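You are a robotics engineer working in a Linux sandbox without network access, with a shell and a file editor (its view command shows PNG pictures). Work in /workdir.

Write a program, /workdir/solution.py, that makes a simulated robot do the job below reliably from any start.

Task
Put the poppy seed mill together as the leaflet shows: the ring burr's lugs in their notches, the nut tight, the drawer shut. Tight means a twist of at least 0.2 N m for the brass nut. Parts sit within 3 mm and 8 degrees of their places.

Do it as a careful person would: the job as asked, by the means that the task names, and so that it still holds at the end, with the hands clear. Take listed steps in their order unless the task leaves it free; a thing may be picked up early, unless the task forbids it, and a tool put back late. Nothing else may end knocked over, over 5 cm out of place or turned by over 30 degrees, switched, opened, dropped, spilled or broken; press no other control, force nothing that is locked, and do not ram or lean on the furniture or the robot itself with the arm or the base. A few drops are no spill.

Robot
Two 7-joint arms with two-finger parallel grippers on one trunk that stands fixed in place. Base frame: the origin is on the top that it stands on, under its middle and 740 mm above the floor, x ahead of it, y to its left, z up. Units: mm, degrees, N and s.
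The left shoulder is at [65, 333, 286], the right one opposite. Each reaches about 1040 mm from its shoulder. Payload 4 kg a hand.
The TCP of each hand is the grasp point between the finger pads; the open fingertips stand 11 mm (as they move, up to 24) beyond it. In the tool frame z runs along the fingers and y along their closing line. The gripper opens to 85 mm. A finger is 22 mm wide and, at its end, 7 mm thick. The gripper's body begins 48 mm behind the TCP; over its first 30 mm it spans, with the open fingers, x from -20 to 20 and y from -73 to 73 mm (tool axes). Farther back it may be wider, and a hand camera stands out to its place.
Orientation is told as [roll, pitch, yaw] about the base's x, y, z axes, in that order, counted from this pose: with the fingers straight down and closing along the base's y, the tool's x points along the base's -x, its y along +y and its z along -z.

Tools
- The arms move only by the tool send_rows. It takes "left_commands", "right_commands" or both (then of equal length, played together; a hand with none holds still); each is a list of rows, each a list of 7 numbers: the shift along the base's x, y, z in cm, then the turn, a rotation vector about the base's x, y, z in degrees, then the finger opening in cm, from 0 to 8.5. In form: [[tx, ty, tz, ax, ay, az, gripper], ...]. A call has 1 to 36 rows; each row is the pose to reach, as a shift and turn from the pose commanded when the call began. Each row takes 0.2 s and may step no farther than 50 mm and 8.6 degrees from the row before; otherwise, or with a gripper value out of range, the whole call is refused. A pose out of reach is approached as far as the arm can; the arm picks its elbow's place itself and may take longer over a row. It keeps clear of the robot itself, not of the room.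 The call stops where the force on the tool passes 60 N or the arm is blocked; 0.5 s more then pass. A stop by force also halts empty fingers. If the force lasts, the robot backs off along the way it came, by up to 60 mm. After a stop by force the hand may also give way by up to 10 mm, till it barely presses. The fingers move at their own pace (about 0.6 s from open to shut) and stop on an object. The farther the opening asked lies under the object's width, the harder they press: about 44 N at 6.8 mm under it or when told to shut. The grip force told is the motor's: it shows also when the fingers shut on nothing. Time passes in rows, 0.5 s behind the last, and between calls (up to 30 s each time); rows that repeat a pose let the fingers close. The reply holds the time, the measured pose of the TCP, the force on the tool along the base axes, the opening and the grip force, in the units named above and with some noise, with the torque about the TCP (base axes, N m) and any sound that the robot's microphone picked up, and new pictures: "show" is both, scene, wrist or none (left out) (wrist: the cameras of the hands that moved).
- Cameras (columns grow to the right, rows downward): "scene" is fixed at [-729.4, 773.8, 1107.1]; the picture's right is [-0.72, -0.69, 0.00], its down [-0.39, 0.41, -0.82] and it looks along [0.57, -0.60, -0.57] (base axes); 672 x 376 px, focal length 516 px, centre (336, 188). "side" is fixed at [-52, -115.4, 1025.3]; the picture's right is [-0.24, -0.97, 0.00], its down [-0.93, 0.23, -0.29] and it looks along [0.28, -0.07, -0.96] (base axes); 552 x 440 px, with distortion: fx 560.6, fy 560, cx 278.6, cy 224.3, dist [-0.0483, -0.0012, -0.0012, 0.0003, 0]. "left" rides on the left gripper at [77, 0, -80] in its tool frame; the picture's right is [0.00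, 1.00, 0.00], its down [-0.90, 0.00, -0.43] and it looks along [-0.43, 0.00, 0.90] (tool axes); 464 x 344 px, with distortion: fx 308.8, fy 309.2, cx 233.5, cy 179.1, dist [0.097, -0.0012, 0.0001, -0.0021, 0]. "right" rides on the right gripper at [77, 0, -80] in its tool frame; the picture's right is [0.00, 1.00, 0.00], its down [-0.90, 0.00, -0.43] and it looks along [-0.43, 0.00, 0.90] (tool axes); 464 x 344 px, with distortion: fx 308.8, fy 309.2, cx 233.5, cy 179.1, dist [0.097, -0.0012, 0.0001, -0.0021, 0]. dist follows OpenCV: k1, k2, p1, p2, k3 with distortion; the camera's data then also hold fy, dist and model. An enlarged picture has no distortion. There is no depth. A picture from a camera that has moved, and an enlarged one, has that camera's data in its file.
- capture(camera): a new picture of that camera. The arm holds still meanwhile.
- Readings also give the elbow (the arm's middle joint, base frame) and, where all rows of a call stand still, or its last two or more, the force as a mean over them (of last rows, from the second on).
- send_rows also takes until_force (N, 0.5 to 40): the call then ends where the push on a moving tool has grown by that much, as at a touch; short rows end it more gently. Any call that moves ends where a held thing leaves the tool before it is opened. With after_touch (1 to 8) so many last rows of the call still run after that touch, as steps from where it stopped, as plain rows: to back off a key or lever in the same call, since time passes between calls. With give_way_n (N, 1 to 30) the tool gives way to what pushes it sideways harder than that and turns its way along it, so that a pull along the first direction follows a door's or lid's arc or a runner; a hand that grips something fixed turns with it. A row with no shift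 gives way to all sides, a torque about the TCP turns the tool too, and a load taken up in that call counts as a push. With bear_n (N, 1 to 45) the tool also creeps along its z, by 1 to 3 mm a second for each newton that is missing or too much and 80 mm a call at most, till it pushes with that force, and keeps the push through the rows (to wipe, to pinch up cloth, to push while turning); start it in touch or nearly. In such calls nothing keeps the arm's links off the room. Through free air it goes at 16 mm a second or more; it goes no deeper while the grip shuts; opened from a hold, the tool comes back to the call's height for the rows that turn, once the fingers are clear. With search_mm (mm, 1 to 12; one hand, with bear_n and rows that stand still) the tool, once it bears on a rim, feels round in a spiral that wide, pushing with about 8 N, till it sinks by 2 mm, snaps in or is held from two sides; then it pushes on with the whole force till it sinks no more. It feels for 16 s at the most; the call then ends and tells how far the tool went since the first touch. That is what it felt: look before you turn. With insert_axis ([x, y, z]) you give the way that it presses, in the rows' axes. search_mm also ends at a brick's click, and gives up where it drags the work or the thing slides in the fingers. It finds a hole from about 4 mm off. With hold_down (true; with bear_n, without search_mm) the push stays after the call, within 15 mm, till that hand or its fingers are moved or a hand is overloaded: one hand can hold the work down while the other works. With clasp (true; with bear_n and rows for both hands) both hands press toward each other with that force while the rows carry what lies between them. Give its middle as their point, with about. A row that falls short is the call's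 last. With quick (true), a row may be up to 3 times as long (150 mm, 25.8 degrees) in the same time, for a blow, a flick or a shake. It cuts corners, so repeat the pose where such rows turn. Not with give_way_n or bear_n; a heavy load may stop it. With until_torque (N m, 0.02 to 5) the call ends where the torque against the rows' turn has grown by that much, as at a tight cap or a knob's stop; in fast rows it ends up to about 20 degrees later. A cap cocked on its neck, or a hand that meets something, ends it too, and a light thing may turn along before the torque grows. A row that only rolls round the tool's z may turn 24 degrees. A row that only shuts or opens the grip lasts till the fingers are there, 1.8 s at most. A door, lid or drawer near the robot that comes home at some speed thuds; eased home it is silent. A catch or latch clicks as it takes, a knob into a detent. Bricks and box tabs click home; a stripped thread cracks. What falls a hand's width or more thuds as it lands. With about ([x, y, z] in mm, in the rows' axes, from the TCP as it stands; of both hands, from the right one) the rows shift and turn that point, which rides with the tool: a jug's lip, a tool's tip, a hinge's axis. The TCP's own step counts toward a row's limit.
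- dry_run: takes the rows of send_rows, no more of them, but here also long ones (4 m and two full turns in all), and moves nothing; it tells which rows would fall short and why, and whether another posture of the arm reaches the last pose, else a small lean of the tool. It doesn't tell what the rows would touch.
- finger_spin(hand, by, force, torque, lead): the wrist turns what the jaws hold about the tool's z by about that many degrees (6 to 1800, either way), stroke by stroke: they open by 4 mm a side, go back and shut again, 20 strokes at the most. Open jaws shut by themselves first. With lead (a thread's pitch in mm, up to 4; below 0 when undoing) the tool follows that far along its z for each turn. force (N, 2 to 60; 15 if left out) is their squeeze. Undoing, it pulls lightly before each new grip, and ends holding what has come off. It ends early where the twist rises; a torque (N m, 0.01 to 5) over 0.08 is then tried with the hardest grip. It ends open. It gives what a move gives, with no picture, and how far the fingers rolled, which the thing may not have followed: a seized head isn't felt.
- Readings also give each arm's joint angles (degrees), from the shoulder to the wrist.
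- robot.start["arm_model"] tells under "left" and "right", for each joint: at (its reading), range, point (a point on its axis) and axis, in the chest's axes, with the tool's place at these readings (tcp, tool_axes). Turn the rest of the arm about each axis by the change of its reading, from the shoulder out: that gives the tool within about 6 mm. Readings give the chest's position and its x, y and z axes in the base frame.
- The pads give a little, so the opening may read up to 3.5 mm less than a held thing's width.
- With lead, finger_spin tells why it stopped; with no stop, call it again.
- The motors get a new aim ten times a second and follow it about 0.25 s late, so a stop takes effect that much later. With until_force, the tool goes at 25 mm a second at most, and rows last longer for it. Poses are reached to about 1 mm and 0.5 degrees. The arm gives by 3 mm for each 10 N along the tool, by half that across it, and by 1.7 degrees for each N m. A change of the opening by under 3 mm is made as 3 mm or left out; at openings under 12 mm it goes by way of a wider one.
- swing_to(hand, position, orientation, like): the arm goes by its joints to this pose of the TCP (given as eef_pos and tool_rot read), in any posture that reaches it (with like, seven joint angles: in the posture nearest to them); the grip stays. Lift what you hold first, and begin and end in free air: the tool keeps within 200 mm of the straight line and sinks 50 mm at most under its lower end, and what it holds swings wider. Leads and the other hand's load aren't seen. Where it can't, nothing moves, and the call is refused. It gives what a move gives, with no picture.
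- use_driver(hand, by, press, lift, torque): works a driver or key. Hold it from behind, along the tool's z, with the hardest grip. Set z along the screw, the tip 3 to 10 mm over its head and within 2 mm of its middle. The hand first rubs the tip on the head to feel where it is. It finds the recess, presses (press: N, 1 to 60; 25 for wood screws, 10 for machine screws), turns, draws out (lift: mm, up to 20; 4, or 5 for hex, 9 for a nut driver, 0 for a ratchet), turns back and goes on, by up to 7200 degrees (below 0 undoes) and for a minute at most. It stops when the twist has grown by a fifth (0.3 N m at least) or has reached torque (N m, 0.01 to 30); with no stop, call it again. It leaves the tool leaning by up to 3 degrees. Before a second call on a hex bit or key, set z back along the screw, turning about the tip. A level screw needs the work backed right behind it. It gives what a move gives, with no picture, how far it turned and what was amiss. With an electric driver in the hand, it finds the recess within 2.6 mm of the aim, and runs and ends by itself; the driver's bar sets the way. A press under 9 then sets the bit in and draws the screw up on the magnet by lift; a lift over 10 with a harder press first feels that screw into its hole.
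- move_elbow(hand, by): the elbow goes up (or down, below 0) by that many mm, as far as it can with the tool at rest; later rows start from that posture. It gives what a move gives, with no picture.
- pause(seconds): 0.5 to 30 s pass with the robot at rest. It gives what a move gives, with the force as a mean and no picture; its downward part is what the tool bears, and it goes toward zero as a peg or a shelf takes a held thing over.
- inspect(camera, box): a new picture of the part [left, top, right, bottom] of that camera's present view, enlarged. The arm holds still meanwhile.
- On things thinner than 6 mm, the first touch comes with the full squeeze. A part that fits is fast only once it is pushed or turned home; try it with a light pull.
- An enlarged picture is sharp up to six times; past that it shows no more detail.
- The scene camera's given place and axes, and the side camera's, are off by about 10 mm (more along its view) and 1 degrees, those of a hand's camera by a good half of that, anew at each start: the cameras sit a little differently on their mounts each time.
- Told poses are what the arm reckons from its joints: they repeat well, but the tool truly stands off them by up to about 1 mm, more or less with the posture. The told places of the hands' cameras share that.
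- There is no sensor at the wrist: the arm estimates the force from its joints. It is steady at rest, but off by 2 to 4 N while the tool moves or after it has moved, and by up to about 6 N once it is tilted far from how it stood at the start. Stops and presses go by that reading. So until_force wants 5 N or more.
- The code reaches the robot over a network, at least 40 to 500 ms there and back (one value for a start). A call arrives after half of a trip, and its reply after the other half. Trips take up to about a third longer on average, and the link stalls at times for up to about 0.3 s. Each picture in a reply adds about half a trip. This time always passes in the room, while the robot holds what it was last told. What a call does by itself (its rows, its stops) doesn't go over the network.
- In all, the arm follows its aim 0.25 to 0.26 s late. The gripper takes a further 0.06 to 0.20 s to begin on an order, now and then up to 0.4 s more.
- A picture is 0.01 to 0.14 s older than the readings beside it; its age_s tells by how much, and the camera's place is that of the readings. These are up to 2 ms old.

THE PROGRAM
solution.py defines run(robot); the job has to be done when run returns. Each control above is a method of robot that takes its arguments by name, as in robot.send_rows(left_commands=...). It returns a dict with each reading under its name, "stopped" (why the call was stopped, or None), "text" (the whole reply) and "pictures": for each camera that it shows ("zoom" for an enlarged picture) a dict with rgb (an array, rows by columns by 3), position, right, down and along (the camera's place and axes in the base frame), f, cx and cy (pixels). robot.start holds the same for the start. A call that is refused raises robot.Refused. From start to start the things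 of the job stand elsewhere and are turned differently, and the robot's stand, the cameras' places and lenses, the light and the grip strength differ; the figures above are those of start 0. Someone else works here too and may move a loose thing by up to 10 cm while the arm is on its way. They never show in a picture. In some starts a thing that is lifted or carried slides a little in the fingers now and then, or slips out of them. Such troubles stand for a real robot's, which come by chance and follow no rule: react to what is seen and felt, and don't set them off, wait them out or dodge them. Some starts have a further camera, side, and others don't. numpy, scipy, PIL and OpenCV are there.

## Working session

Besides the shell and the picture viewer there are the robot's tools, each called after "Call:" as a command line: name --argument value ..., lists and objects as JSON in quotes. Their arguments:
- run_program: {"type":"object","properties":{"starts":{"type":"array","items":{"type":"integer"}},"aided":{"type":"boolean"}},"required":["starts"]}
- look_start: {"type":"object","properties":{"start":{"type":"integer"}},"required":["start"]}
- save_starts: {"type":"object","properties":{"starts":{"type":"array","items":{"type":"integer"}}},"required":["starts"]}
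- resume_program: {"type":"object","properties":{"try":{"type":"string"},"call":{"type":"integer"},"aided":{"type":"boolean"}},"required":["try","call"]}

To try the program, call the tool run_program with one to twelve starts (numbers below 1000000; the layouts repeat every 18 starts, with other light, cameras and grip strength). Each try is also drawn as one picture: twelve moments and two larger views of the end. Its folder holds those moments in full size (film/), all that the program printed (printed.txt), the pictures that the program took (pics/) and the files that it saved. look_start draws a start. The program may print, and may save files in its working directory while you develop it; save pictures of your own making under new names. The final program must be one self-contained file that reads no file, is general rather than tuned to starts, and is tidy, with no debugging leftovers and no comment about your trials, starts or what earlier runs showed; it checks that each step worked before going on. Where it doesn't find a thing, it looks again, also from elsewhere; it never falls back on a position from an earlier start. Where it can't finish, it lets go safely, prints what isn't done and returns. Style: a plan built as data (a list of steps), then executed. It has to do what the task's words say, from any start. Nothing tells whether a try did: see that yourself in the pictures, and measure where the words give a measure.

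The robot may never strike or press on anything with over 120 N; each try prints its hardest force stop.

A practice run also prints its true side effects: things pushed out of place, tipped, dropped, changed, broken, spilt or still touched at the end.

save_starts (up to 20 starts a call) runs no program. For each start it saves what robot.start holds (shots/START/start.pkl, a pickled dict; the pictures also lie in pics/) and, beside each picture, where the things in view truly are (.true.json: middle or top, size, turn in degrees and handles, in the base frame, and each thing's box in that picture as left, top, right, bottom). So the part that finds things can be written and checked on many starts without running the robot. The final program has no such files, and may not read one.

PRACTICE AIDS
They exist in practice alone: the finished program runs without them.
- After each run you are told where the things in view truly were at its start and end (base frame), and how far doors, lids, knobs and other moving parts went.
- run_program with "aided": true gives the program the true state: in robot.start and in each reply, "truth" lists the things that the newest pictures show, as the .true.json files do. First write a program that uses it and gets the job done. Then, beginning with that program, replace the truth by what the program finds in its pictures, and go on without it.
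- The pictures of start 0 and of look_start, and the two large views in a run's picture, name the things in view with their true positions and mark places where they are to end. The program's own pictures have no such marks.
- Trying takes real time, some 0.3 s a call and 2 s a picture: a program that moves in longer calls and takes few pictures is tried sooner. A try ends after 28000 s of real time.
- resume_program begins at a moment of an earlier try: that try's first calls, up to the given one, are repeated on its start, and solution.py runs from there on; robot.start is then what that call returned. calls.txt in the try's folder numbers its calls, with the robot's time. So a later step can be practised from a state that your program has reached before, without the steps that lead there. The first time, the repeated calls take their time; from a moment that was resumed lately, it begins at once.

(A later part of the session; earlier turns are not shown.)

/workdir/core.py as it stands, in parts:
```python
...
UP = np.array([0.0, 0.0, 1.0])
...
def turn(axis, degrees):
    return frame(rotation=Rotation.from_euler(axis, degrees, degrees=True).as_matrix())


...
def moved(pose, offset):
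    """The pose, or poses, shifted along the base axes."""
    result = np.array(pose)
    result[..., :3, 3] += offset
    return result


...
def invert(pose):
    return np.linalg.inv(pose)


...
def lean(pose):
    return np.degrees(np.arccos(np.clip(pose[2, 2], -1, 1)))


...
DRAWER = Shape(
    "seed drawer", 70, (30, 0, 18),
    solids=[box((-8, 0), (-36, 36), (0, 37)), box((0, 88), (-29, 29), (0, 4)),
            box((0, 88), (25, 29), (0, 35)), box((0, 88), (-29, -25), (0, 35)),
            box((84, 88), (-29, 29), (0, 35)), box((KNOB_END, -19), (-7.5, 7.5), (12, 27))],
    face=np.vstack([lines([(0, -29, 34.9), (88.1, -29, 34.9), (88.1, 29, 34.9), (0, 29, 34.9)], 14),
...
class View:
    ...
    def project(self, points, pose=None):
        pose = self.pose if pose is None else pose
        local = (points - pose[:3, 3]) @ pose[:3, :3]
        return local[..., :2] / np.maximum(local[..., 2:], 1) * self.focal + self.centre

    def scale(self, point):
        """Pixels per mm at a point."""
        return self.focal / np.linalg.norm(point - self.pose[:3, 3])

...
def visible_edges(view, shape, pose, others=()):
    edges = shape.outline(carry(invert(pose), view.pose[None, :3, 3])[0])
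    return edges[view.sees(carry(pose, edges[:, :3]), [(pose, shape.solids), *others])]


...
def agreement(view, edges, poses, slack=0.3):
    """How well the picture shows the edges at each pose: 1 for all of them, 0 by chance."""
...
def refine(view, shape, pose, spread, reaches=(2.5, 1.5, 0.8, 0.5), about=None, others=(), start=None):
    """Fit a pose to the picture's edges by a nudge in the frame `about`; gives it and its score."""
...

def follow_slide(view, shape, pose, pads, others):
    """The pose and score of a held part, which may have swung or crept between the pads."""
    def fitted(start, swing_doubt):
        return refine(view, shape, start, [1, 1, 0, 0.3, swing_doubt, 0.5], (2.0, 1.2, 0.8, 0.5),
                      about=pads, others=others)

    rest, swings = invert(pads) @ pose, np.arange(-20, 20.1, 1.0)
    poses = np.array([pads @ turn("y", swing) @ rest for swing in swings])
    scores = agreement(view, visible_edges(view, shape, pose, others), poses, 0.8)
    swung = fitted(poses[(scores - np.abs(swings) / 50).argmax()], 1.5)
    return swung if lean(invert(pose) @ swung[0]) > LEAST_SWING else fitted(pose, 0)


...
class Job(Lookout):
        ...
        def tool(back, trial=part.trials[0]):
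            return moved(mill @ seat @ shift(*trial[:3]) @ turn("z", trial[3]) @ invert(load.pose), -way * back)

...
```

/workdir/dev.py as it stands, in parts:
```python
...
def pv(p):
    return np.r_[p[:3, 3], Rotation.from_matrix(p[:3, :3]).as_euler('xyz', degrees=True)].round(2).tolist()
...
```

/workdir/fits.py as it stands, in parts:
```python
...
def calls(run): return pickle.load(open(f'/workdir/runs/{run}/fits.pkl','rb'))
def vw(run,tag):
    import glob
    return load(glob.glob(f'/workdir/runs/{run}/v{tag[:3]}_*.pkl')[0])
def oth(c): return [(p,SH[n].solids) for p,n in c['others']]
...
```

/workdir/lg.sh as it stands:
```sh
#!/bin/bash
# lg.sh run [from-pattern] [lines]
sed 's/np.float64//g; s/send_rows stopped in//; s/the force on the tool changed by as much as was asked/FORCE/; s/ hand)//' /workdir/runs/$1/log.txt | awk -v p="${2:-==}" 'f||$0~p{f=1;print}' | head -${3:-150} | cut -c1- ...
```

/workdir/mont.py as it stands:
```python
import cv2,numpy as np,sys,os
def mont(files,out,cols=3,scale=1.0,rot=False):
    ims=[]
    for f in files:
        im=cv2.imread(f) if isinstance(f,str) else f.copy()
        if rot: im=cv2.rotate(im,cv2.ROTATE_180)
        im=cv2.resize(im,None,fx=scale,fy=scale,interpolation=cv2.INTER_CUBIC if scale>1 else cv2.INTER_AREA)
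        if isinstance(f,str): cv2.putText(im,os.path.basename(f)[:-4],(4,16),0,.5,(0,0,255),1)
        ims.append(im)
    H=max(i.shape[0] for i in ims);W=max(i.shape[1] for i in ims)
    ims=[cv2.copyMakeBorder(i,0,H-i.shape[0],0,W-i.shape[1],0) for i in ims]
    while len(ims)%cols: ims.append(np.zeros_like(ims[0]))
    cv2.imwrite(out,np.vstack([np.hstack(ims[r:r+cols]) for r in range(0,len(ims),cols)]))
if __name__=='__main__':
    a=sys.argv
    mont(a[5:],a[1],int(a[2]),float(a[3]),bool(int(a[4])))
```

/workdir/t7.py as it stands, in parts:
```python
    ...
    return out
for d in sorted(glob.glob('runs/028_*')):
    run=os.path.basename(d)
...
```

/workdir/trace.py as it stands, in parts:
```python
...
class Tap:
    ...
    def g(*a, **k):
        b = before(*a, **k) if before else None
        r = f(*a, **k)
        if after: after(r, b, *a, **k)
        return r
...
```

```bash
cd /workdir && python3 fits.py 028_start180 2 0.6 042 043 028_start187:035 028_start183:016 && cat > t8.py <<'E'
from fits import *
import glob,os
def hypo(view, shape, pose, pads, others):
    rest = invert(pads) @ pose
    edges = visible_edges(view, shape, pose, others)
    hyp=[(d,s) for d in np.arange(-2,12.1,1.0) for s in np.arange(-24,24.1,1.5)]
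    poses=np.array([moved(pads @ turn('y',s) @ rest, -d*UP) for d,s in hyp])
    sc=agreement(view,edges,poses,0.5)
    pen=np.array([abs(d)/150+abs(s)/200 for d,s in hyp])
    out=[]
    for i in (hyp.index((0,0)), (sc-pen).argmax()):
        p,f=refine(view,shape,poses[i],[1,1,0,0.3,1.0 if hyp[i][1] else 0,0.5],(2,1.2,0.8,0.5),about=pads,others=others)
        out.append((tuple(map(float,hyp[i])),np.round(pv(invert(pads)@p@invert(pose)@pads),1).tolist(),round(f,2)))
    return out
for d in sorted(glob.glob('runs/028_*')):
    run=os.path.basename(d); last=None
    for c in calls(run):
        if c['fn']!='follow_slide' or c['shape']!='seed drawer': continue
        v=vw(run,c['view']); pose,pads=c['args']; sh=DRAWER
        inhand=invert(v.fingers[0][0])@pose
        if last is None or np.abs(inhand-last).max()>1e-6:
            last=inhand; g=vw(run,'%03d'%(int(c['view'][:3])-1)); tool=g.fingers[0][0]
            p,s=refine(g,sh,tool@inhand,[2,2,0.2,0,0,3],others=oth(c)); new=invert(tool)@p
            print(run[-3:],'grasp',np.round(pv(invert(tool@inhand)@p),1).tolist(),round(s,2),'z %.1f lean %.1f'%(p[2,3],lean(p)),'w',round(g.fingers[0][1][3].offsets[4]*-2,1)); n=0
        n+=1
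        if n>3: continue
        a,b=hypo(v,sh,v.fingers[0][0]@new,pads,oth(c))
        print('   ',c['view'],'still',a[1][:2],a[2],'| best',*b)
E
python3 t8.py | sed 's/np.float64//g'
```

```text
180 grasp [-0.2, -0.0, -0.1, 0.0, 0.0, -0.5] 0.94 z -0.1 lean 0.0 w 8.2
    088_l still [-0.0, -1.2] 0.94 | best (-1.0, 0.0) [0.4, -1.0, -0.9, -0.3, -0.0, -0.2] 0.93
    089_l still [-0.1, -1.0] 0.95 | best (0.0, 0.0) [-0.1, -1.0, 0.0, -0.0, -0.0, -0.1] 0.95
182 grasp [-0.7, -0.4, 0.1, 0.0, 0.0, -1.1] 0.43 z 0.1 lean 0.0 w 58.0
    071_l still [0.7, -0.7] 0.43 | best (1.0, -10.5) [0.1, -0.3, 1.0, -0.0, -10.1, 0.0] 0.55
182 grasp [0.1, 0.1, -0.0, 0.0, 0.0, 0.7] 0.92 z 0.1 lean 0.0 w 58.0
    080_l still [-0.1, 0.2] 0.91 | best (0.0, 0.0) [-0.1, 0.2, -0.0, -0.0, -0.0, -0.1] 0.91
    081_l still [0.2, 0.3] 0.93 | best (0.0, 0.0) [0.2, 0.3, 0.0, -0.0, 0.0, 0.0] 0.93
    083_l still [0.2, -0.0] 0.94 | best (0.0, 0.0) [0.2, -0.0, -0.0, -0.0, 0.0, 0.0] 0.94
182 grasp [-0.2, 0.1, 0.0, 0.0, 0.0, 0.1] 0.93 z 0.1 lean 0.0 w 58.0
    095_l still [-0.0, -0.3] 0.9 | best (0.0, 0.0) [-0.0, -0.3, 0.0, 0.0, -0.0, 0.1] 0.9
    096_l still [0.1, 0.7] 0.59 | best (2.0, 0.0) [0.4, -0.1, 2.0, 0.0, 0.0, -0.0] 0.93
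    098_l still [-0.7, 0.1] 0.34 | best (4.0, 0.0) [0.9, 0.5, 3.9, -0.0, -0.0, -0.2] 0.81
182 grasp [0.3, 0.1, 0.0, 0.0, 0.0, 1.0] 0.91 z 0.2 lean 0.0 w 58.0
    106_l still [-0.5, 0.1] 0.36 | best (6.0, 1.5) [1.2, 0.3, 5.9, 0.0, 2.0, 0.1] 0.91
183 grasp [-1.6, 0.3, -0.1, 0.0, 0.0, 0.2] 0.73 z -0.0 lean 0.0 w 58.1
    083_l still [-0.2, 0.2] 0.75 | best (0.0, -1.5) [0.8, 0.3, -0.0, -0.0, -0.8, 0.1] 0.88
    084_l still [-0.3, 0.7] 0.78 | best (0.0, -1.5) [0.4, 0.7, 0.0, -0.0, -1.0, 0.2] 0.92
    086_l still [-0.3, 0.4] 0.76 | best (0.0, -1.5) [0.7, 0.4, -0.0, 0.0, -1.0, 0.1] 0.92
183 grasp [0.4, -0.1, -0.1, -0.0, 0.0, 0.0] 0.64 z 4.7 lean 4.8 w 58.1
    095_l still [-0.3, 0.0] 0.61 | best (1.0, 0.0) [0.7, 0.4, 1.0, -0.0, 0.0, 0.4] 0.78
    096_l still [0.1, -0.1] 0.71 | best (1.0, -1.5) [0.1, 0.5, 1.0, -0.0, -1.6, 0.5] 0.91
    098_l still [-0.4, -0.1] 0.75 | best (1.0, 0.0) [0.4, 0.2, 1.0, 0.0, -0.0, 0.5] 0.9
186 grasp [0.7, -0.3, 0.1, 0.0, 0.0, -0.6] 0.83 z 0.1 lean 0.0 w 8.0
    081_l still [-0.9, 0.0] 0.87 | best (-1.0, -1.5) [-0.3, 0.3, -1.0, -0.2, 0.1, -0.2] 0.86
    082_l still [-0.2, 0.3] 0.83 | best (0.0, 0.0) [-0.2, 0.3, 0.0, 0.1, 0.0, -0.0] 0.83
186 grasp [0.4, -0.1, -0.0, 0.0, 0.0, -0.4] 0.78 z 7.2 lean 2.8 w 8.0
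    087_l still [-0.4, -0.1] 0.85 | best (3.0, -3.0) [-1.2, -0.2, 2.7, 0.2, -3.0, -0.1] 0.79
    088_l still [0.3, -0.1] 0.77 | best (4.0, 0.0) [-1.0, -0.4, 3.6, 0.3, -0.0, 0.2] 0.87
    090_l still [0.3, 0.3] 0.69 | best (6.0, 0.0) [-1.6, -0.1, 5.6, 0.3, -0.0, 0.0] 0.85
186 grasp [0.7, -0.2, 0.0, 0.0, 0.0, -0.9] 0.86 z 0.0 lean 0.0 w 8.0
    105_l still [-0.5, -0.1] 0.88 | best (0.0, -1.5) [-0.5, -0.1, -0.0, -0.1, -0.2, -0.2] 0.88
    106_l still [-0.1, 0.3] 0.82 | best (0.0, -1.5) [-0.2, 0.3, -0.0, -0.0, -0.4, -0.1] 0.82
    108_l still [-0.2, 0.2] 0.81 | best (1.0, -1.5) [-0.5, 0.4, 1.0, -0.1, -0.7, -0.1] 0.85
186 grasp [0.3, -0.2, -0.0, 0.0, 0.0, -0.2] 0.8 z 7.0 lean 2.5 w 8.4
    113_l still [0.2, -0.2] 0.78 | best (3.0, 0.0) [-0.8, -0.2, 2.7, 0.0, -0.0, 0.2] 0.87
    114_l still [0.1, -0.3] 0.74 | best (4.0, 0.0) [-1.3, -0.1, 3.6, 0.0, 0.0, -0.0] 0.73
    116_l still [-0.0, -0.3] 0.68 | best (6.0, -1.5) [-2.0, -0.3, 5.6, 0.1, -1.4, -0.1] 0.74
191 grasp [-0.0, -0.4, 0.0, 0.0, 0.0, -0.1] 0.71 z 0.1 lean 0.0 w 8.0
    091_r still [0.1, -0.2] 0.15 | best (10.0, 1.5) [3.9, -0.8, 9.0, 0.2, 2.0, 0.1] 0.77
191 grasp [0.5, -0.5, 0.1, 0.0, 0.0, -1.1] 0.7 z 0.1 lean 0.0 w 8.0
    095_r still [0.0, -0.2] 0.67 | best (0.0, 1.5) [0.4, -0.3, -0.0, 0.1, 1.7, -0.0] 0.73
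    096_r still [0.3, -0.1] 0.7 | best (1.0, 0.0) [0.2, 0.1, 0.9, -0.0, -0.0, -0.3] 0.78
    098_r still [0.3, -0.0] 0.7 | best (1.0, 0.0) [0.4, -0.2, 0.9, 0.2, -0.0, 0.0] 0.77
191 grasp [-0.3, -1.0, -0.0, 0.0, 0.0, 0.4] 0.86 z 0.0 lean 0.0 w 8.0
    113_r still [0.8, -0.4] 0.53 | best (4.0, 6.0) [1.4, -0.2, 3.6, -0.2, 5.7, -0.3] 0.83
    114_r still [-0.5, -0.3] 0.42 | best (4.0, 6.0) [2.1, -0.3, 3.5, 0.1, 5.8, -0.1] 0.81
    116_r still [0.9, -0.6] 0.62 | best (3.0, 6.0) [1.8, -0.6, 2.5, 0.1, 6.1, 0.1] 0.82
191 grasp [0.1, -0.2, 0.0, 0.0, 0.0, -0.9] 0.67 z 0.1 lean 0.0 w 8.0
    124_r still [0.0, -0.2] 0.63 | best (0.0, 1.5) [0.4, 0.1, 0.0, -0.1, 1.7, -0.0] 0.63
    125_r still [0.4, -0.5] 0.71 | best (1.0, 0.0) [0.0, -0.6, 0.9, 0.1, 0.0, -0.1] 0.72
    127_r still [0.4, -0.9] 0.74 | best (0.0, 0.0) [0.4, -0.9, 0.0, 0.0, 0.0, -0.0] 0.74
191 grasp [0.1, -0.4, 0.0, 0.0, 0.0, 0.2] 0.69 z 0.0 lean 0.0 w 9.0
    136_l still [0.3, -0.1] 0.89 | best (1.0, 0.0) [-0.2, -0.3, 0.9, -0.3, 0.0, 0.6] 0.91
    137_l still [0.2, 0.0] 0.92 | best (2.0, 0.0) [-0.5, -0.1, 1.8, 0.1, -0.0, 0.7] 0.93
    139_l still [0.4, -0.4] 0.93 | best (0.0, 0.0) [0.4, -0.4, 0.0, 0.0, -0.0, 0.4] 0.93
193 grasp [0.8, -1.2, -0.0, 0.0, 0.0, -0.6] 0.91 z -0.0 lean 0.0 w 7.9
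    080_l still [1.0, -0.2] 0.63 | best (3.0, 0.0) [-0.4, 0.2, 3.0, -0.3, 0.0, 0.3] 0.88
    081_l still [0.7, 0.2] 0.67 | best (3.0, 0.0) [-0.7, 0.5, 3.0, -0.1, 0.0, 0.4] 0.91
    083_l still [0.5, 0.7] 0.83 | best (2.0, 0.0) [-0.4, 0.4, 2.0, 0.0, -0.0, 0.2] 0.91
193 grasp [-0.6, -0.3, -0.1, 0.0, 0.0, 0.7] 0.81 z 4.8 lean 4.1 w 58.3
    088_l still [-0.4, -0.1] 0.76 | best (1.0, 1.5) [-0.9, -0.1, 1.0, 0.1, 0.2, -0.1] 0.82
    089_l still [-0.2, -0.2] 0.86 | best (0.0, 0.0) [-0.2, -0.2, -0.0, 0.1, 0.0, -0.4] 0.86
194 grasp [-0.2, 0.3, 0.1, 0.0, 0.0, 0.0] 0.57 z 0.1 lean 0.0 w 58.0
    086_l still [-0.4, -0.2] 0.54 | best (-2.0, -4.5) [1.0, -0.1, -2.0, 0.0, -4.0, -0.1] 0.8
    087_l still [0.5, -0.5] 0.71 | best (-2.0, -4.5) [0.7, -0.4, -2.0, -0.0, -4.2, 0.0] 0.86
    089_l still [1.2, -0.1] 0.87 | best (-2.0, -4.5) [0.9, -0.1, -1.9, -0.0, -4.1, 0.0] 0.84
197 grasp [0.5, -0.5, -0.0, 0.0, 0.0, -0.5] 0.88 z 0.0 lean 0.0 w 7.9
    070_l still [0.0, 0.6] 0.91 | best (0.0, 0.0) [0.0, 0.6, 0.0, -0.0, 0.0, 0.0] 0.91
    071_l still [0.2, 0.7] 0.93 | best (1.0, 0.0) [-0.2, 0.5, 1.0, 0.1, -0.0, 0.1] 0.94
    073_l still [0.5, 0.7] 0.93 | best (1.0, 0.0) [0.1, 0.6, 1.0, 0.1, -0.0, 0.2] 0.94
197 grasp [0.0, -0.7, 0.0, -0.0, 0.0, -0.4] 0.87 z 3.6 lean 3.2 w 7.9
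    078_l still [0.2, 0.1] 0.82 | best (-1.0, 1.5) [0.6, 0.1, -1.0, 0.1, 1.1, 0.1] 0.84
    079_l still [0.0, 0.3] 0.89 | best (0.0, 0.0) [0.0, 0.3, 0.0, 0.0, -0.0, 0.2] 0.89
    081_l still [0.2, 0.3] 0.9 | best (0.0, 0.0) [0.2, 0.3, 0.0, 0.0, -0.0, 0.2] 0.9
197 grasp [-2.6, -0.1, -0.0, 0.0, 0.0, 0.7] 0.67 z 0.0 lean 0.0 w 58.0
    096_l still [0.1, -0.8] 0.72 | best (0.0, -1.5) [0.7, -0.7, -0.0, 0.0, -1.1, 0.0] 0.88
    097_l still [0.6, -1.1] 0.91 | best (-2.0, -3.0) [0.6, -0.5, -2.0, -0.1, -2.0, -0.3] 0.75
    099_l still [0.1, -1.0] 0.8 | best (0.0, -1.5) [0.9, -1.0, -0.0, 0.0, -1.0, -0.0] 0.92
197 grasp [0.1, -1.5, 0.0, 0.0, 0.0, -0.4] 0.86 z 3.7 lean 3.6 w 7.9
    108_l still [0.2, -0.4] 0.73 | best (1.0, 0.0) [-0.2, -0.5, 1.0, 0.0, -0.0, 0.1] 0.75
    109_l still [-0.5, -0.0] 0.88 | best (0.0, 0.0) [-0.5, -0.0, -0.0, 0.2, -0.0, 0.2] 0.88
    111_l still [0.1, -0.1] 0.78 | best (-1.0, 0.0) [0.4, -0.4, -1.0, 0.2, -0.0, 0.2] 0.87
197 grasp [-0.1, -0.1, -0.1, 0.0, 0.0, -0.1] 0.86 z -0.1 lean 0.0 w 58.0
    126_l still [0.0, -0.4] 0.88 | best (0.0, 0.0) [0.0, -0.4, -0.0, 0.0, -0.0, 0.0] 0.88
    127_l still [-0.2, -0.7] 0.93 | best (0.0, 0.0) [-0.2, -0.7, 0.0, 0.0, 0.0, -0.1] 0.93
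    129_l still [-0.1, -0.5] 0.93 | best (0.0, 0.0) [-0.1, -0.5, 0.0, 0.0, 0.0, -0.0] 0.93
```

View /workdir/v/a.png

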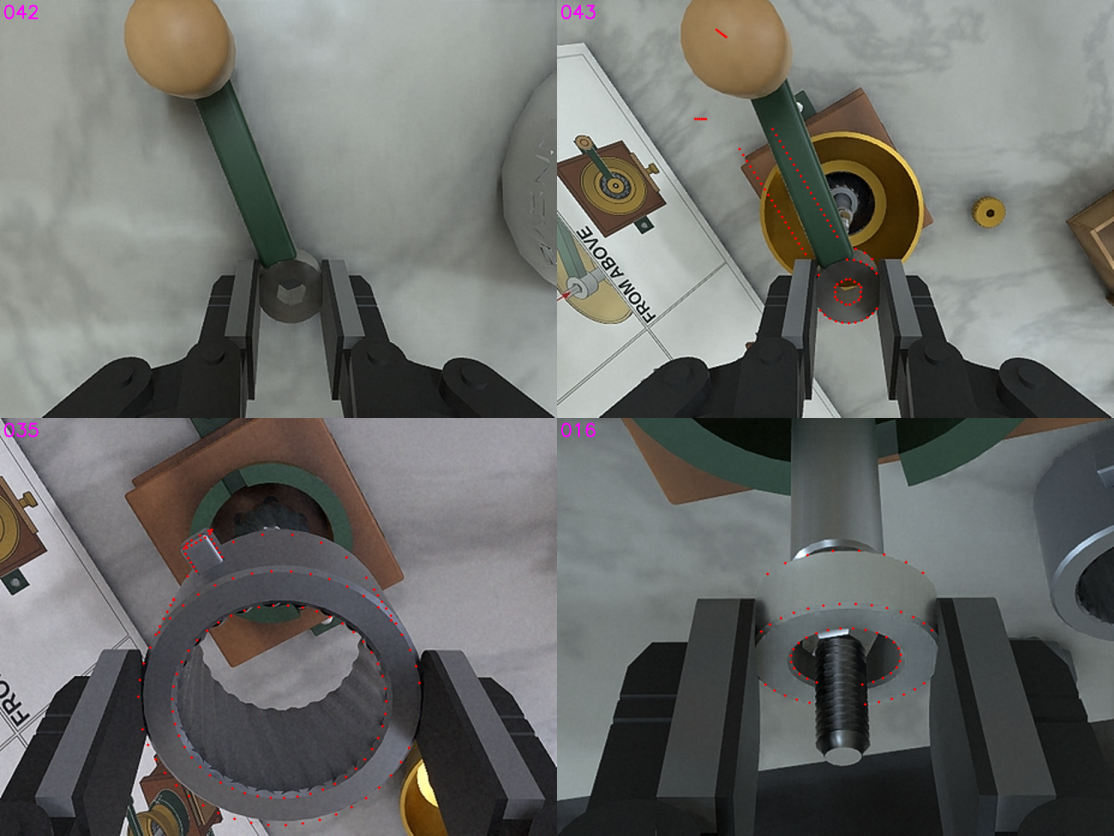

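```bash
cd /workdir && cat x1.py; ls -d runs/02[3-9]* runs/03* 2>/dev/null | tr '\n' ' '; for r in 024_start7 025_start7 026_start7; do echo "## $r"; grep -iE 'spin|roll' runs/$r/log.txt | cut -c1-260 | tail -8; done; for s in 180 183 197; do echo "## $s"; ./lg.sh 028_start$s 'screw the nut' 40 | grep -E 'roll|!!|along' | cut -c1-120 | head -24; done
```

```text
def _tighten(self, part):
    grips = []
    for arm in self.ready_arms:
        mill = self.mill_for[arm.side]
        tools = np.array([mill @ shift(z=NUT_GRIP_Z + fingertips(NUT_WIDTH)) @ turn("z", yaw) @ FINGERS_DOWN
                          for yaw in range(0, 360, 10)])
        joints, margins = postures(arm, tools)
        best = np.abs(joints[:, 6] * arm.chain.roll_sense + 70).argmin()
        grips.append((min(margins[best], 30), arm, tools[best]))
    _, arm, tool = max(grips, key=lambda item: item[0])
    self.use(arm)
    arm.grip(NUT_WIDTH + 10)
    self.travel(moved(tool, 45 * UP))
    arm.go(tool, 5, until_force=TOUCH)
    def spin(by, torque):
        arm.settle(tool)
        j = arm.joints[[2, 6]]
        r = arm.read(self.robot.finger_spin(hand=arm.side, by=by, force=30, torque=torque, lead=0.01))
        arm.look(tool[:3, 3], 60); n = G['tap'].truth.get('brass nut', {})
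        LOG('  spin', at(), by, torque, j, arm.joints[[2, 6]], (arm.pose - tool)[:3, 3], arm.width, 'nut', n.get('centre'), n.get('yaw'), 'crank', G['tap'].truth.get('crank', {}).get('yaw'))
        return r['stopped']
    for _ in range(5):
        if spin(900, 0.12): break
    for t in (0.2, 0.3, 0.4, 0.55):
        spin(120, t)
    self.let_go(NUT_WIDTH + 10)
    found = self.sight_on_mill(part)
    if not found or found[0] > SEATED:
        raise Setback("the nut is not down")
PLAN[11].action = _tighten
runs/023_start7 runs/024_start7 runs/025_start7 runs/026_start7 runs/027_start109 runs/027_start113 runs/027_start114 runs/027_start117 runs/028_start180 runs/028_start182 runs/028_start183 runs/028_start184 runs/028_start186 runs/028_start187 runs/028_start191 runs/028_start193 runs/028_start194 runs/028_start197 ## 024_start7
## 025_start7
  roll #398 t784 80 False T [0.1, -0.15, 0.0] F [2.3, 2.4, 1.5] w 26.8 [419.9, -143.5, 167.2] J [-106.7, 175.5]
  roll #405 t795 81 False T [-0.16, 0.1, 0.06] F [0.4, 1.6, 3.2] w 26.8 [420.0, -143.7, 167.2] J [-108.9, 175.0]
  roll #412 t805 82 False T [0.05, 0.17, -0.08] F [0.2, 1.6, 2.1] w 25.9 [420.1, -144.4, 167.6] J [-104.8, 175.4]
  roll #419 t817 79 True T [-0.11, 0.31, -0.15] F [2.0, 1.8, 2.0] w 25.9 [419.9, -144.4, 167.5] J [-85.7, 175.0]
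  roll #426 t828 53 False T [0.01, 0.29, 0.03] F [1.4, 0.4, 3.3] w 26.8 [419.9, -144.6, 168.2] J [-35.1, 160.1]
  roll #433 t839 53 False T [-0.1, 0.43, -0.01] F [1.7, 0.9, 4.8] w 26.5 [419.9, -144.3, 167.8] J [-102.7, 174.8]
  roll #440 t848 14 True T [-0.07, 0.29, -0.04] F [0.8, 0.4, 2.0] w 26.5 [419.4, -144.6, 168.1] J [-65.1, 101.5]
  roll #447 t855 11 True T [0.07, 0.23, 0.07] F [0.7, -0.1, 1.4] w 26.5 [419.5, -144.7, 167.7] J [-55.4, 102.9]
## 026_start7
## 180
    #275 finger_spin fingers rolled: 900.0 | strokes: 6
    #280 finger_spin fingers rolled: 0.0 | strokes: 0 | stopped: the grip shut on nothing
    #285 finger_spin fingers rolled: 120.0 | strokes: 2
    #288 finger_spin fingers rolled: 120.0 | strokes: 2
    #293 finger_spin fingers rolled: 120.0 | strokes: 2
    #298 finger_spin fingers rolled: 120.0 | strokes: 2
  along 065_l brass nut [0.0, 0.0, 142.6, -0.5, 0.3, 0.1] 0.88
!! #304 t790 screw the nut tight: the nut is not down
    #314 finger_spin fingers rolled: 842.0 | strokes: 7 | stopped: the twist at the wrist rose to the torque asked for
    #319 finger_spin fingers rolled: 2.0 | strokes: 2 | stopped: the twist at the wrist rose to the torque asked for
    #324 finger_spin fingers rolled: 1.0 | strokes: 2 | stopped: the twist at the wrist rose to the torque asked for
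    #328 finger_spin fingers rolled: 56.0 | strokes: 2 | stopped: the twist at the wrist rose to the torque asked for
    #333 finger_spin fingers rolled: 120.0 | strokes: 2
  along 071_l brass nut [-0.0, -0.1, 140.6, -0.1, 0.5, 0.1] 0.85
!! #344 t969 put the drawer in its opening: the seed drawer is gone from its place
  along 074_l seed drawer [-50.4, -0.7, 8.3, 0.6, 1.0, 0.3] 0.0
## 183
    #319 finger_spin fingers rolled: 900.0 | strokes: 6
    #324 finger_spin fingers rolled: 0.0 | strokes: 0 | stopped: the grip shut on nothing
    #329 finger_spin fingers rolled: 120.0 | strokes: 2
    #334 finger_spin fingers rolled: 120.0 | strokes: 2
    #339 finger_spin fingers rolled: 120.0 | strokes: 2
    #344 finger_spin fingers rolled: 120.0 | strokes: 2
  along 073_l brass nut [-0.1, -0.4, 142.6, -0.2, 0.9, 0.0] 0.81
!! #350 t766 screw the nut tight: the nut is not down
    #360 finger_spin fingers rolled: 822.0 | strokes: 7 | stopped: the twist at the wrist rose to the torque asked for
    #365 finger_spin fingers rolled: 11.0 | strokes: 2 | stopped: the twist at the wrist rose to the torque asked for
    #370 finger_spin fingers rolled: 17.0 | strokes: 2 | stopped: the twist at the wrist rose to the torque asked for
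    #375 finger_spin fingers rolled: 120.0 | strokes: 2
    #380 finger_spin fingers rolled: 120.0 | strokes: 2
  along 079_l brass nut [-0.2, -0.7, 140.0, -0.3, 0.9, 0.0] 0.83
## 197
    #242 finger_spin fingers rolled: 900.0 | strokes: 6
    #247 finger_spin fingers rolled: 0.0 | strokes: 0 | stopped: the grip shut on nothing
    #252 finger_spin fingers rolled: 120.0 | strokes: 2
    #257 finger_spin fingers rolled: 120.0 | strokes: 2
    #262 finger_spin fingers rolled: 120.0 | strokes: 2
    #267 finger_spin fingers rolled: 120.0 | strokes: 2
  along 060_l brass nut [-0.2, -0.4, 142.8, -1.1, 0.6, -0.0] 0.88
!! #273 t640 screw the nut tight: the nut is not down
    #283 finger_spin fingers rolled: 865.0 | strokes: 7 | stopped: the twist at the wrist rose to the torque asked for
    #286 finger_spin fingers rolled: 2.0 | strokes: 2 | stopped: the twist at the wrist rose to the torque asked for
    #291 finger_spin fingers rolled: 21.0 | strokes: 2 | stopped: the twist at the wrist rose to the torque asked for
    #296 finger_spin fingers rolled: 31.0 | strokes: 2 | stopped: the twist at the wrist rose to the torque asked for
    #301 finger_spin fingers rolled: 120.0 | strokes: 2
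  along 066_l brass nut [0.0, -0.3, 140.2, -1.0, 0.4, 0.0] 0.88grep: runs/026_start7/log.txt: No such file or directory
```

```bash
cd /workdir && for s in 109 113 114 117; do echo "## $s"; ./lg.sh 027_start$s 'screw the nut' 60 | grep -E 'roll|!!|along.*nut' | cut -c1-130 | head -18; done; grep -h '  spin' runs/028_start{182,186,191,193,194}/log.txt | sed 's/np.float64//g' | cut -c1-150
```

```text
## 109
  roll #276 t644 208 False T [0.27, -0.2, 0.13] F [-4.5, -1.3, 1.2] w 26.4 [420.0, -144.7, 166.9] J [61.0, -83.5]
  roll #283 t662 202 False T [0.02, -0.32, 0.14] F [-0.8, 1.0, 2.0] w 26.0 [419.6, -145.3, 166.5] J [-43.8, -140.5]
  roll #290 t682 207 False T [0.16, 0.0, -0.03] F [0.1, 0.1, 2.2] w 26.0 [419.7, -145.1, 165.8] J [-55.3, -148.9]
  roll #297 t701 207 False T [0.12, -0.03, 0.06] F [-3.7, -3.4, 0.8] w 26.0 [419.6, -145.2, 167.3] J [-57.0, -149.6]
  roll #304 t720 207 False T [0.15, 0.08, 0.09] F [1.7, -5.1, 2.1] w 26.0 [419.4, -145.4, 166.7] J [-56.7, -149.6]
  roll #311 t740 208 False T [0.11, -0.43, 0.12] F [-4.3, -3.0, 1.3] w 26.0 [419.7, -145.7, 167.0] J [-58.8, -151.4]
  roll #318 t762 206 False T [0.14, -0.05, 0.21] F [-0.1, -5.7, 2.2] w 26.0 [419.9, -145.6, 167.3] J [-55.3, -148.6]
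  roll #325 t781 207 False T [0.16, 0.05, 0.12] F [0.7, -1.1, 1.4] w 26.0 [419.6, -145.0, 166.9] J [-58.2, -150.5]
  roll #332 t800 206 False T [0.19, -0.4, 0.09] F [-2.7, -2.6, 1.0] w 26.0 [419.7, -145.3, 166.6] J [-53.5, -147.7]
  roll #339 t813 12 True T [0.39, -0.34, 0.03] F [-2.6, -2.7, 0.6] w 26.0 [419.4, -145.0, 167.4] J [-102.0, 45.9]
  roll #346 t822 10 True T [0.1, -0.26, -0.06] F [-2.9, -2.7, 0.8] w 26.0 [420.0, -145.3, 167.4] J [-100.5, 48.1]
  along 060_r brass nut [0.5, 0.1, 141.0, 0.1, -0.8, -0.0] 0.79
## 113
  roll #291 t598 208 False T [-0.33, -0.13, -0.23] F [-0.5, 4.8, 0.0] w 26.0 [420.0, -144.7, 167.0] J [60.2, -84.4]
  roll #298 t614 202 False T [-0.19, -0.13, 0.06] F [0.5, 4.2, -0.2] w 26.0 [419.9, -145.0, 166.9] J [-43.7, -140.2]
  roll #305 t632 207 False T [-0.4, -0.22, 0.07] F [-1.0, 3.8, -0.9] w 26.0 [419.9, -144.6, 166.9] J [-55.5, -149.0]
  roll #312 t650 208 False T [-0.09, -0.23, -0.06] F [0.6, 4.0, -0.5] w 26.0 [419.9, -144.6, 167.5] J [-57.8, -150.0]
  roll #319 t668 126 True T [-0.07, -0.3, -0.13] F [-0.8, 0.8, -1.3] w 26.0 [419.8, -144.9, 166.3] J [-80.7, -69.0]
  roll #326 t679 55 False T [-0.07, -0.5, 0.01] F [-1.3, 0.6, -0.8] w 26.8 [419.9, -145.0, 166.5] J [-95.0, 2.6]
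  roll #331 t693 208 False T [-0.33, -0.37, -0.04] F [0.7, 4.4, -0.1] w 26.8 [420.0, -144.4, 166.3] J [-58.9, -151.4]
  roll #338 t710 207 False T [-0.02, -0.48, -0.03] F [0.0, 4.0, -1.7] w 26.8 [420.0, -144.2, 166.6] J [-55.3, -149.4]
  roll #345 t727 208 False T [-0.14, -0.37, 0.06] F [-1.1, 4.4, -0.5] w 26.4 [420.0, -145.0, 167.5] J [-57.9, -151.1]
  roll #352 t744 206 False T [-0.28, -0.11, 0.14] F [0.7, 2.3, -0.9] w 26.4 [419.9, -144.9, 167.1] J [-54.8, -148.2]
  roll #359 t756 38 True T [-0.24, -0.19, -0.17] F [-0.5, 1.0, -0.7] w 26.4 [420.3, -145.5, 167.5] J [-98.4, 20.3]
  roll #366 t765 15 True T [-0.27, -0.17, -0.07] F [-1.2, 2.2, -0.5] w 26.0 [420.3, -145.2, 167.7] J [-101.4, 42.7]
  along 060_r brass nut [-0.1, 0.2, 140.4, -0.1, -0.1, 0.0] 0.75
!! #402 t853 slide the drawer in and shut it: the seed drawer is not on its seat
!! #495 t1034 slide the drawer in and shut it: the seed drawer is not in sight
!! #497 t1041 Not done: slide the drawer in and shut it.
## 114
  roll #309 t672 20 True T [-0.03, 0.26, 0.22] F [0.6, 0.7, 1.5] w 25.9 [420.4, -344.2, 167.3] J [2.2, 101.3]
  roll #316 t682 54 False T [-0.12, 0.05, -0.09] F [0.1, 0.9, 0.7] w 26.2 [420.7, -344.6, 167.0] J [-2.4, 61.5]
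  roll #323 t696 212 False T [0.14, 0.28, 0.36] F [2.8, 1.8, -0.3] w 26.2 [420.7, -344.2, 166.9] J [10.7, -112.3]
  roll #330 t706 10 True T [0.16, 0.12, 0.31] F [0.6, 0.4, 0.7] w 26.2 [420.4, -344.3, 167.5] J [-95.6, 47.1]
  roll #337 t715 51 False T [0.31, -0.07, 0.0] F [0.4, -0.4, 2.0] w 26.2 [420.3, -344.7, 166.7] J [-88.2, 5.7]
  roll #344 t730 198 False T [0.09, 0.16, 0.01] F [0.9, -0.5, 0.4] w 26.2 [420.6, -344.2, 166.1] J [-51.3, -144.8]
  roll #351 t745 87 True T [0.11, 0.39, 0.1] F [1.1, 0.5, 0.8] w 26.2 [420.3, -344.5, 166.5] J [-91.7, -35.4]
  roll #358 t755 54 False T [0.08, 0.19, 0.18] F [-2.2, -0.2, 0.7] w 26.9 [420.4, -344.6, 166.9] J [-99.5, -3.4]
  roll #364 t768 200 False T [0.13, -0.07, 0.24] F [-4.0, -0.7, 1.7] w 26.9 [420.4, -344.7, 166.4] J [-59.9, -150.4]
  roll #369 t784 199 False T [0.17, 0.3, -0.02] F [1.6, -0.7, -0.9] w 26.9 [420.6, -344.5, 166.7] J [-57.2, -148.1]
  roll #376 t801 201 False T [-0.01, 0.11, 0.05] F [0.3, -0.4, 0.5] w 26.9 [420.5, -344.5, 166.2] J [-59.3, -150.7]
  roll #381 t817 200 False T [0.12, 0.23, 0.22] F [1.9, 0.3, -1.6] w 26.9 [420.6, -344.4, 167.0] J [-56.5, -148.0]
  roll #386 t834 201 False T [0.0, 0.07, 0.1] F [0.0, -0.4, 1.6] w 26.9 [420.6, -344.3, 166.3] J [-58.7, -150.0]
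  roll #393 t851 179 True T [0.13, 0.05, -0.02] F [-0.6, -0.2, 1.4] w 26.2 [420.6, -344.1, 166.5] J [-65.0, -128.0]
  roll #398 t860 2 True T [-0.09, 0.0, -0.05] F [-0.9, 0.0, 0.7] w 26.2 [420.2, -344.5, 167.1] J [-107.9, 47.6]
  along 067_r brass nut [0.7, -0.8, 140.2, 0.1, -0.2, 0.0] 0.74
!! #453 t974 slide the drawer in and shut it: the seed drawer slipped out of the fingers
!! #470 t1003 slide the drawer in and shut it: the fingers shut on something else than the seed drawer
## 117
  roll #363 t686 216 False T [-0.31, -0.32, 0.04] F [1.5, -2.8, 0.9] w 26.3 [419.8, -144.8, 167.2] J [-52.4, 92.8]
  roll #370 t703 218 False T [0.13, -0.05, -0.11] F [-0.1, 0.4, 0.4] w 26.3 [419.7, -144.8, 167.4] J [15.0, 124.7]
  roll #377 t722 160 True T [-0.02, 0.04, 0.1] F [0.7, 0.7, -0.5] w 26.3 [419.7, -145.5, 166.8] J [33.4, 68.2]
  roll #384 t735 56 False T [0.06, -0.08, 0.06] F [3.2, -2.5, 0.7] w 26.0 [420.1, -144.7, 167.0] J [59.4, -35.4]
  roll #391 t750 221 False T [0.08, -0.07, -0.01] F [1.7, -3.0, 0.5] w 26.0 [419.2, -145.0, 166.0] J [28.6, 131.0]
  roll #398 t768 221 False T [-0.02, 0.02, 0.1] F [-1.6, -1.7, -1.0] w 26.0 [419.6, -144.8, 166.0] J [29.9, 132.1]
  roll #405 t786 222 False T [0.16, 0.11, -0.05] F [1.7, -4.2, 0.4] w 26.0 [418.8, -144.9, 166.5] J [32.8, 133.3]
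  roll #412 t804 222 False T [-0.06, -0.09, -0.16] F [0.3, 1.0, 0.2] w 26.0 [419.9, -144.8, 167.1] J [34.8, 133.7]
  roll #419 t822 151 True T [0.16, 0.02, 0.0] F [0.7, -0.1, 0.2] w 26.0 [420.0, -145.0, 166.4] J [53.8, 63.2]
  roll #425 t833 57 False T [-0.01, -0.22, -0.1] F [1.1, 1.1, 0.9] w 26.9 [420.3, -144.6, 167.3] J [72.7, -30.1]
  roll #432 t850 224 False T [0.04, -0.07, 0.04] F [2.8, -2.0, 0.1] w 26.3 [420.1, -144.9, 167.5] J [42.8, 137.6]
  roll #439 t865 92 True T [0.11, -0.18, -0.12] F [-0.8, 0.1, 0.8] w 26.3 [419.2, -144.2, 167.3] J [71.0, 5.4]
  roll #444 t875 58 False T [0.08, -0.12, 0.11] F [3.4, -1.9, 0.2] w 26.3 [419.2, -145.0, 167.1] J [77.9, -28.2]
  roll #451 t884 6 True T [-0.05, -0.25, 0.06] F [0.5, -0.3, -0.2] w 26.3 [420.8, -143.3, 167.3] J [86.1, -79.9]
  roll #456 t892 58 False T [-0.08, -0.04, 0.04] F [2.4, -2.3, 0.2] w 26.3 [419.5, -145.0, 166.9] J [79.5, -28.2]
  roll #462 t901 12 True T [0.15, -0.25, -0.2] F [0.8, -1.1, 0.3] w 26.9 [420.9, -143.6, 167.5] J [86.9, -74.1]
  roll #469 t909 7 True T [-0.14, 0.02, -0.13] F [0.2, 0.4, 0.4] w 26.3 [420.4, -144.1, 167.2] J [88.3, -77.9]
  along 082_l brass nut [0.3, -0.6, 140.2, -0.6, 0.5, 0.0] 0.81
  spin #267 t623 900 0.12 [ 0.1 73.2] [ 34.  -90.3] [-0.33  0.88 -2.77] 39.6 nut [420.0, -145.0, 150.0] -112.0 crank -90.0
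  spin #272 t697 900 0.12 [-10.3  67.6] [ 35.  -90.2] [-0.43  0.58 -1.47] 40.4 nut [420.0, -145.0, 148.0] 68.0 crank -90.0
  spin #277 t732 900 0.12 [ 122.8 -175.4] [ 99.3 -98.5] [-0.13  0.68 -8.37] 40.0 nut [420.0, -145.0, 148.0] -85.0 crank -101.0
  spin #282 t762 120 0.2 [ 122.3 -175.6] [ 104.8 -124.2] [ 0.07  0.58 -3.37] 39.2 nut [420.0, -145.0, 147.0] 155.0 crank -100.0
  spin #287 t797 120 0.3 [ 122.4 -175.2] [ 105.6 -115.8] [ 0.17  0.68 -1.87] 39.2 nut [420.0, -145.0, 147.0] 41.0 crank -100.0
  spin #292 t824 120 0.4 [ 122.6 -175.2] [106.4 -90.4] [-0.33  0.08 -0.07] 40.4 nut [420.0, -145.0, 147.0] 37.0 crank -100.0
  spin #297 t854 120 0.55 [ 122.5 -175.4] [100.7 -68.5] [-0.13 -0.02 -0.07] 39.2 nut [420.0, -145.0, 147.0] 35.0 crank -100.0
  spin #288 t729 900 0.12 [-0.7 72.3] [ 47.  -84.6] [ 0.88 -0.27 -0.77] 39.2 nut [420.0, -345.0, 150.0] 27.0 crank -90.0
  spin #293 t804 900 0.12 [ 2.9 73.1] [ 47.  -85.2] [ 2.08  0.13 -1.87] 39.2 nut [420.0, -345.0, 148.0] -155.0 crank -90.0
  spin #298 t862 900 0.12 [ 125.7 -175.5] [ 76.1 -37.6] [ 0.48 -0.17 -1.47] 39.2 nut [420.0, -345.0, 147.0] -159.0 crank -91.0
  spin #303 t883 120 0.2 [34.4 87.2] [35.6 78. ] [1.18 0.23 0.33] 40.5 nut [420.0, -345.0, 147.0] -166.0 crank -91.0
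  spin #308 t900 120 0.3 [32.7 86.8] [36.  68.5] [1.58 0.93 0.63] 40.5 nut [420.0, -345.0, 147.0] -174.0 crank -91.0
  spin #313 t914 120 0.4 [30.6 85.3] [ 33.1 -32.8] [ 0.38 -0.37  0.43] 40.7 nut [420.0, -345.0, 147.0] -175.0 crank -91.0
  spin #316 t928 120 0.55 [ 4.4 74.2] [ 20.8 -38.6] [ 0.98 -0.47  0.03] 40.7 nut [420.0, -345.0, 147.0] -176.0 crank -92.0
  spin #310 t698 900 0.12 [ 1.6 67.7] [ 54.7 -84.3] [ 0.63  0.58 -0.87] 40.0 nut [420.0, -445.0, 150.0] 158.0 crank -90.0
  spin #315 t764 900 0.12 [ 124.1 -175.5] [  93.9 -175.6] [ 0.43 -0.32 -2.07] 40.0 nut [420.0, -445.0, 149.0] -178.0 crank -90.0
  spin #320 t830 900 0.12 [ 124.5 -175.3] [ 55.1 -17.3] [-0.27  0.48 -3.47] 40.3 nut [420.0, -445.0, 147.0] -23.0 crank -91.0
  spin #325 t849 120 0.2 [24.5 79.2] [27.1 66.7] [0.03 0.38 0.33] 39.0 nut [420.0, -445.0, 147.0] -39.0 crank -91.0
  spin #330 t865 120 0.3 [23.4 78.5] [27.5 59.3] [-0.07  0.48  1.03] 40.3 nut [420.0, -445.0, 147.0] -44.0 crank -91.0
  spin #335 t876 120 0.4 [21.9 77.8] [ 37.1 -34.1] [-0.17  0.48 -0.07] 40.6 nut [420.0, -445.0, 147.0] -45.0 crank -91.0
  spin #340 t891 120 0.55 [ 7.1 71. ] [ 26.5 -39.4] [ 0.63 -0.62  0.53] 40.6 nut [420.0, -445.0, 147.0] -46.0 crank -91.0
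  spin #323 t732 900 0.12 [-2.3 66. ] [ 52.2 -86.5] [ 0.16 -0.64 -1.47] 40.3 nut [420.0, -245.0, 150.0] -17.0 crank -90.0
  spin #328 t806 900 0.12 [ 6.8 70.6] [ 53.2 -85.6] [ 0.16 -1.04 -1.87] 40.1 nut [420.0, -245.0, 148.0] 156.0 crank -90.0
  spin #333 t862 900 0.12 [ 124.9 -175.5] [ 75.5 -36.9] [-0.34 -0.64 -3.47] 40.1 nut [420.0, -245.0, 147.0] 156.0 crank -91.0
  spin #338 t882 120 0.2 [35.5 83.4] [36.1 76.5] [0.66 0.46 0.13] 39.1 nut [420.0, -245.0, 147.0] 148.0 crank -91.0
  spin #341 t895 120 0.3 [34.2 82.4] [36.1 69.3] [ 0.46 -0.04 -0.07] 40.3 nut [420.0, -245.0, 147.0] 142.0 crank -91.0
  spin #346 t921 120 0.4 [32.  81.2] [48.8  6.4] [-0.14 -0.44  0.53] 40.3 nut [420.0, -245.0, 147.0] 137.0 crank -91.0
  spin #351 t934 120 0.55 [26.6 78.7] [ 30.4 -39.1] [ 0.26 -0.64  1.03] 40.8 nut [420.0, -245.0, 147.0] 136.0 crank -91.0
  spin #346 t778 900 0.12 [  0.5 -65.5] [-31.  101.6] [ 1.34  0.21 -1.87] 39.3 nut [420.0, -195.0, 150.0] 58.0 crank -90.0
  spin #351 t850 900 0.12 [  6.2 -62.7] [-29.2 102.8] [ 0.64 -0.09 -1.27] 39.3 nut [420.0, -195.0, 148.0] -125.0 crank -90.0
  spin #356 t866 900 0.12 [-108.7  175.4] [-89.6  -5.9] [  0.74  20.21 -15.77] 28.8 nut [420.0, -195.0, 148.0] -160.0 crank -90.0
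  spin #361 t879 120 0.2 [-82.3 -94.1] [-57.4  32.1] [ 0.64  0.21 -0.17] 40.7 nut [420.0, -195.0, 148.0] 129.0 crank -90.0
  spin #366 t894 120 0.3 [-35.8 -80.1] [-38.4  39. ] [1.04 1.11 0.93] 40.7 nut [420.0, -195.0, 147.0] 9.0 crank -90.0
  spin #371 t908 120 0.4 [-14.2 -70.9] [-35.9  40.1] [ 0.74  0.51 -0.77] 40.7 nut [420.0, -195.0, 147.0] -111.0 crank -90.0
  spin #376 t923 120 0.55 [-11.9 -70.3] [-27.   43.1] [ 0.44 -0.09 -0.27] 40.7 nut [420.0, -195.0, 147.0] -144.0 crank -91.0
```

```bash
cd /workdir && ./lg.sh 028_start187 '#381' 30 | cut -c1-140; ls runs/028_start187/film runs/028_start187/pics | head -30 | tr '\n' ' '; python3 fits.py 028_start187 3 0.5 028_start187:090 028_start187:091 028_start187:092 028_start187:093 028_start187:094 028_start187:095
```

```text
  taken #381 t749 w 22.4 23.8 in hand [0.1, -0.5, 0.6, -0.2, -0.1, -0.2]
    #382  row 5 (left: the held thing left the tool; the commanded pose is now the measured one
!! #382 t750 put the crank on the shaft's hexagon: the left arm was stopped: stopped in row 5 (left: the held thing left the tool; the comma
  mill 087_l [0.2, -0.0, 0.0, 0.0, 0.0, -0.0]
  along 087_l crank [0.2, -0.1, 127.0, 0.4, 0.8, -90.4] 0.0
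  detect 088_l crank ([238.8, -273.7, -0.0, -112.5], (0.48))
  detect 089_l crank ([246.0, -30.8, 0.0, -132.1], (0.35))
  detect 090_l crank None
  detect 091_l crank None
  detect 092_l crank ([231.3, -297.4, -0.0, -117.6], (0.41))
  detect 093_l crank ([240.0, -273.8, 0.0, -115.2], (0.49))
  detect 094_l crank ([249.9, -22.1, -0.0, -132.4], (0.24))
  detect 095_l crank None
  detect 096_r crank None
  detect 097_r crank None
  detect 098_r crank ([240.0, -278.4, -0.0, -114.1], (0.62))
  detect 099_r crank ([244.7, -283.1, -0.0, -115.6], (0.62))
  detect 100_r crank None
  detect 101_r crank None
  detect 102_r crank None
  detect 103_l crank None
take #471 t930 crank left cost 0.0 lean 0
  detect 104_l brass nut ([141.5, -209.5, -0.0, 0.0], (0.83))
  detect 104_l crank None
  detect 105_l crank None
!! #477 t950 put the crank on the shaft's hexagon: the crank is gone from its place
  mill 106_l [0.5, 0.1, 0.0, 0.0, 0.0, -0.0]
  along 106_l crank [0.4, -0.1, 127.2, 0.2, 0.4, -90.1] 0.0
  detect 107_l crank ([241.4, -276.2, -0.0, -117.1], (0.54))
  detect 108_l crank None
runs/028_start187/film: 00_0s.png 01_73s.png 02_115s.png 03_194s.png 04_311s.png 05_492s.png 06_674s.png 07_943s.png 08_1180s.png 09_1468s.png 10_1722s.png 11_2044s.png  runs/028_start187/pics: 000_left.json 000_left.png 000_right.json 000_right.png 000_scene.json 000_scene.png 000_side.json 000_side.png 005_zoom.json 005_zoom.png 006_zoom.json 006_zoom.png 007_zoom.json 007_zoom.png 008_zoom.json 
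```

```bash
cd /workdir && cat > t9.py <<'E'
from fits import *
ims=[]
for t in ('088','093','098','099','104','105'):
    v=vw('028_start187',t); c=v.project(np.array([[225,-305,11.]]))[0]; s=v.scale(np.array([225,-305,11.]))*80
    M=np.array([[180/s,0,180-c[0]*180/s],[0,180/s,180-c[1]*180/s]])
    im=cv2.warpAffine(np.clip(v.rgb,0,255).astype(np.uint8)[:,:,::-1].copy(),M,(360,360),flags=cv2.INTER_CUBIC); cv2.putText(im,t,(5,20),0,.7,(255,0,255),2); ims.append(im)
mont(ims,'v/a.png',3,1)
E
python3 t9.py
```

```text
(no output)
```

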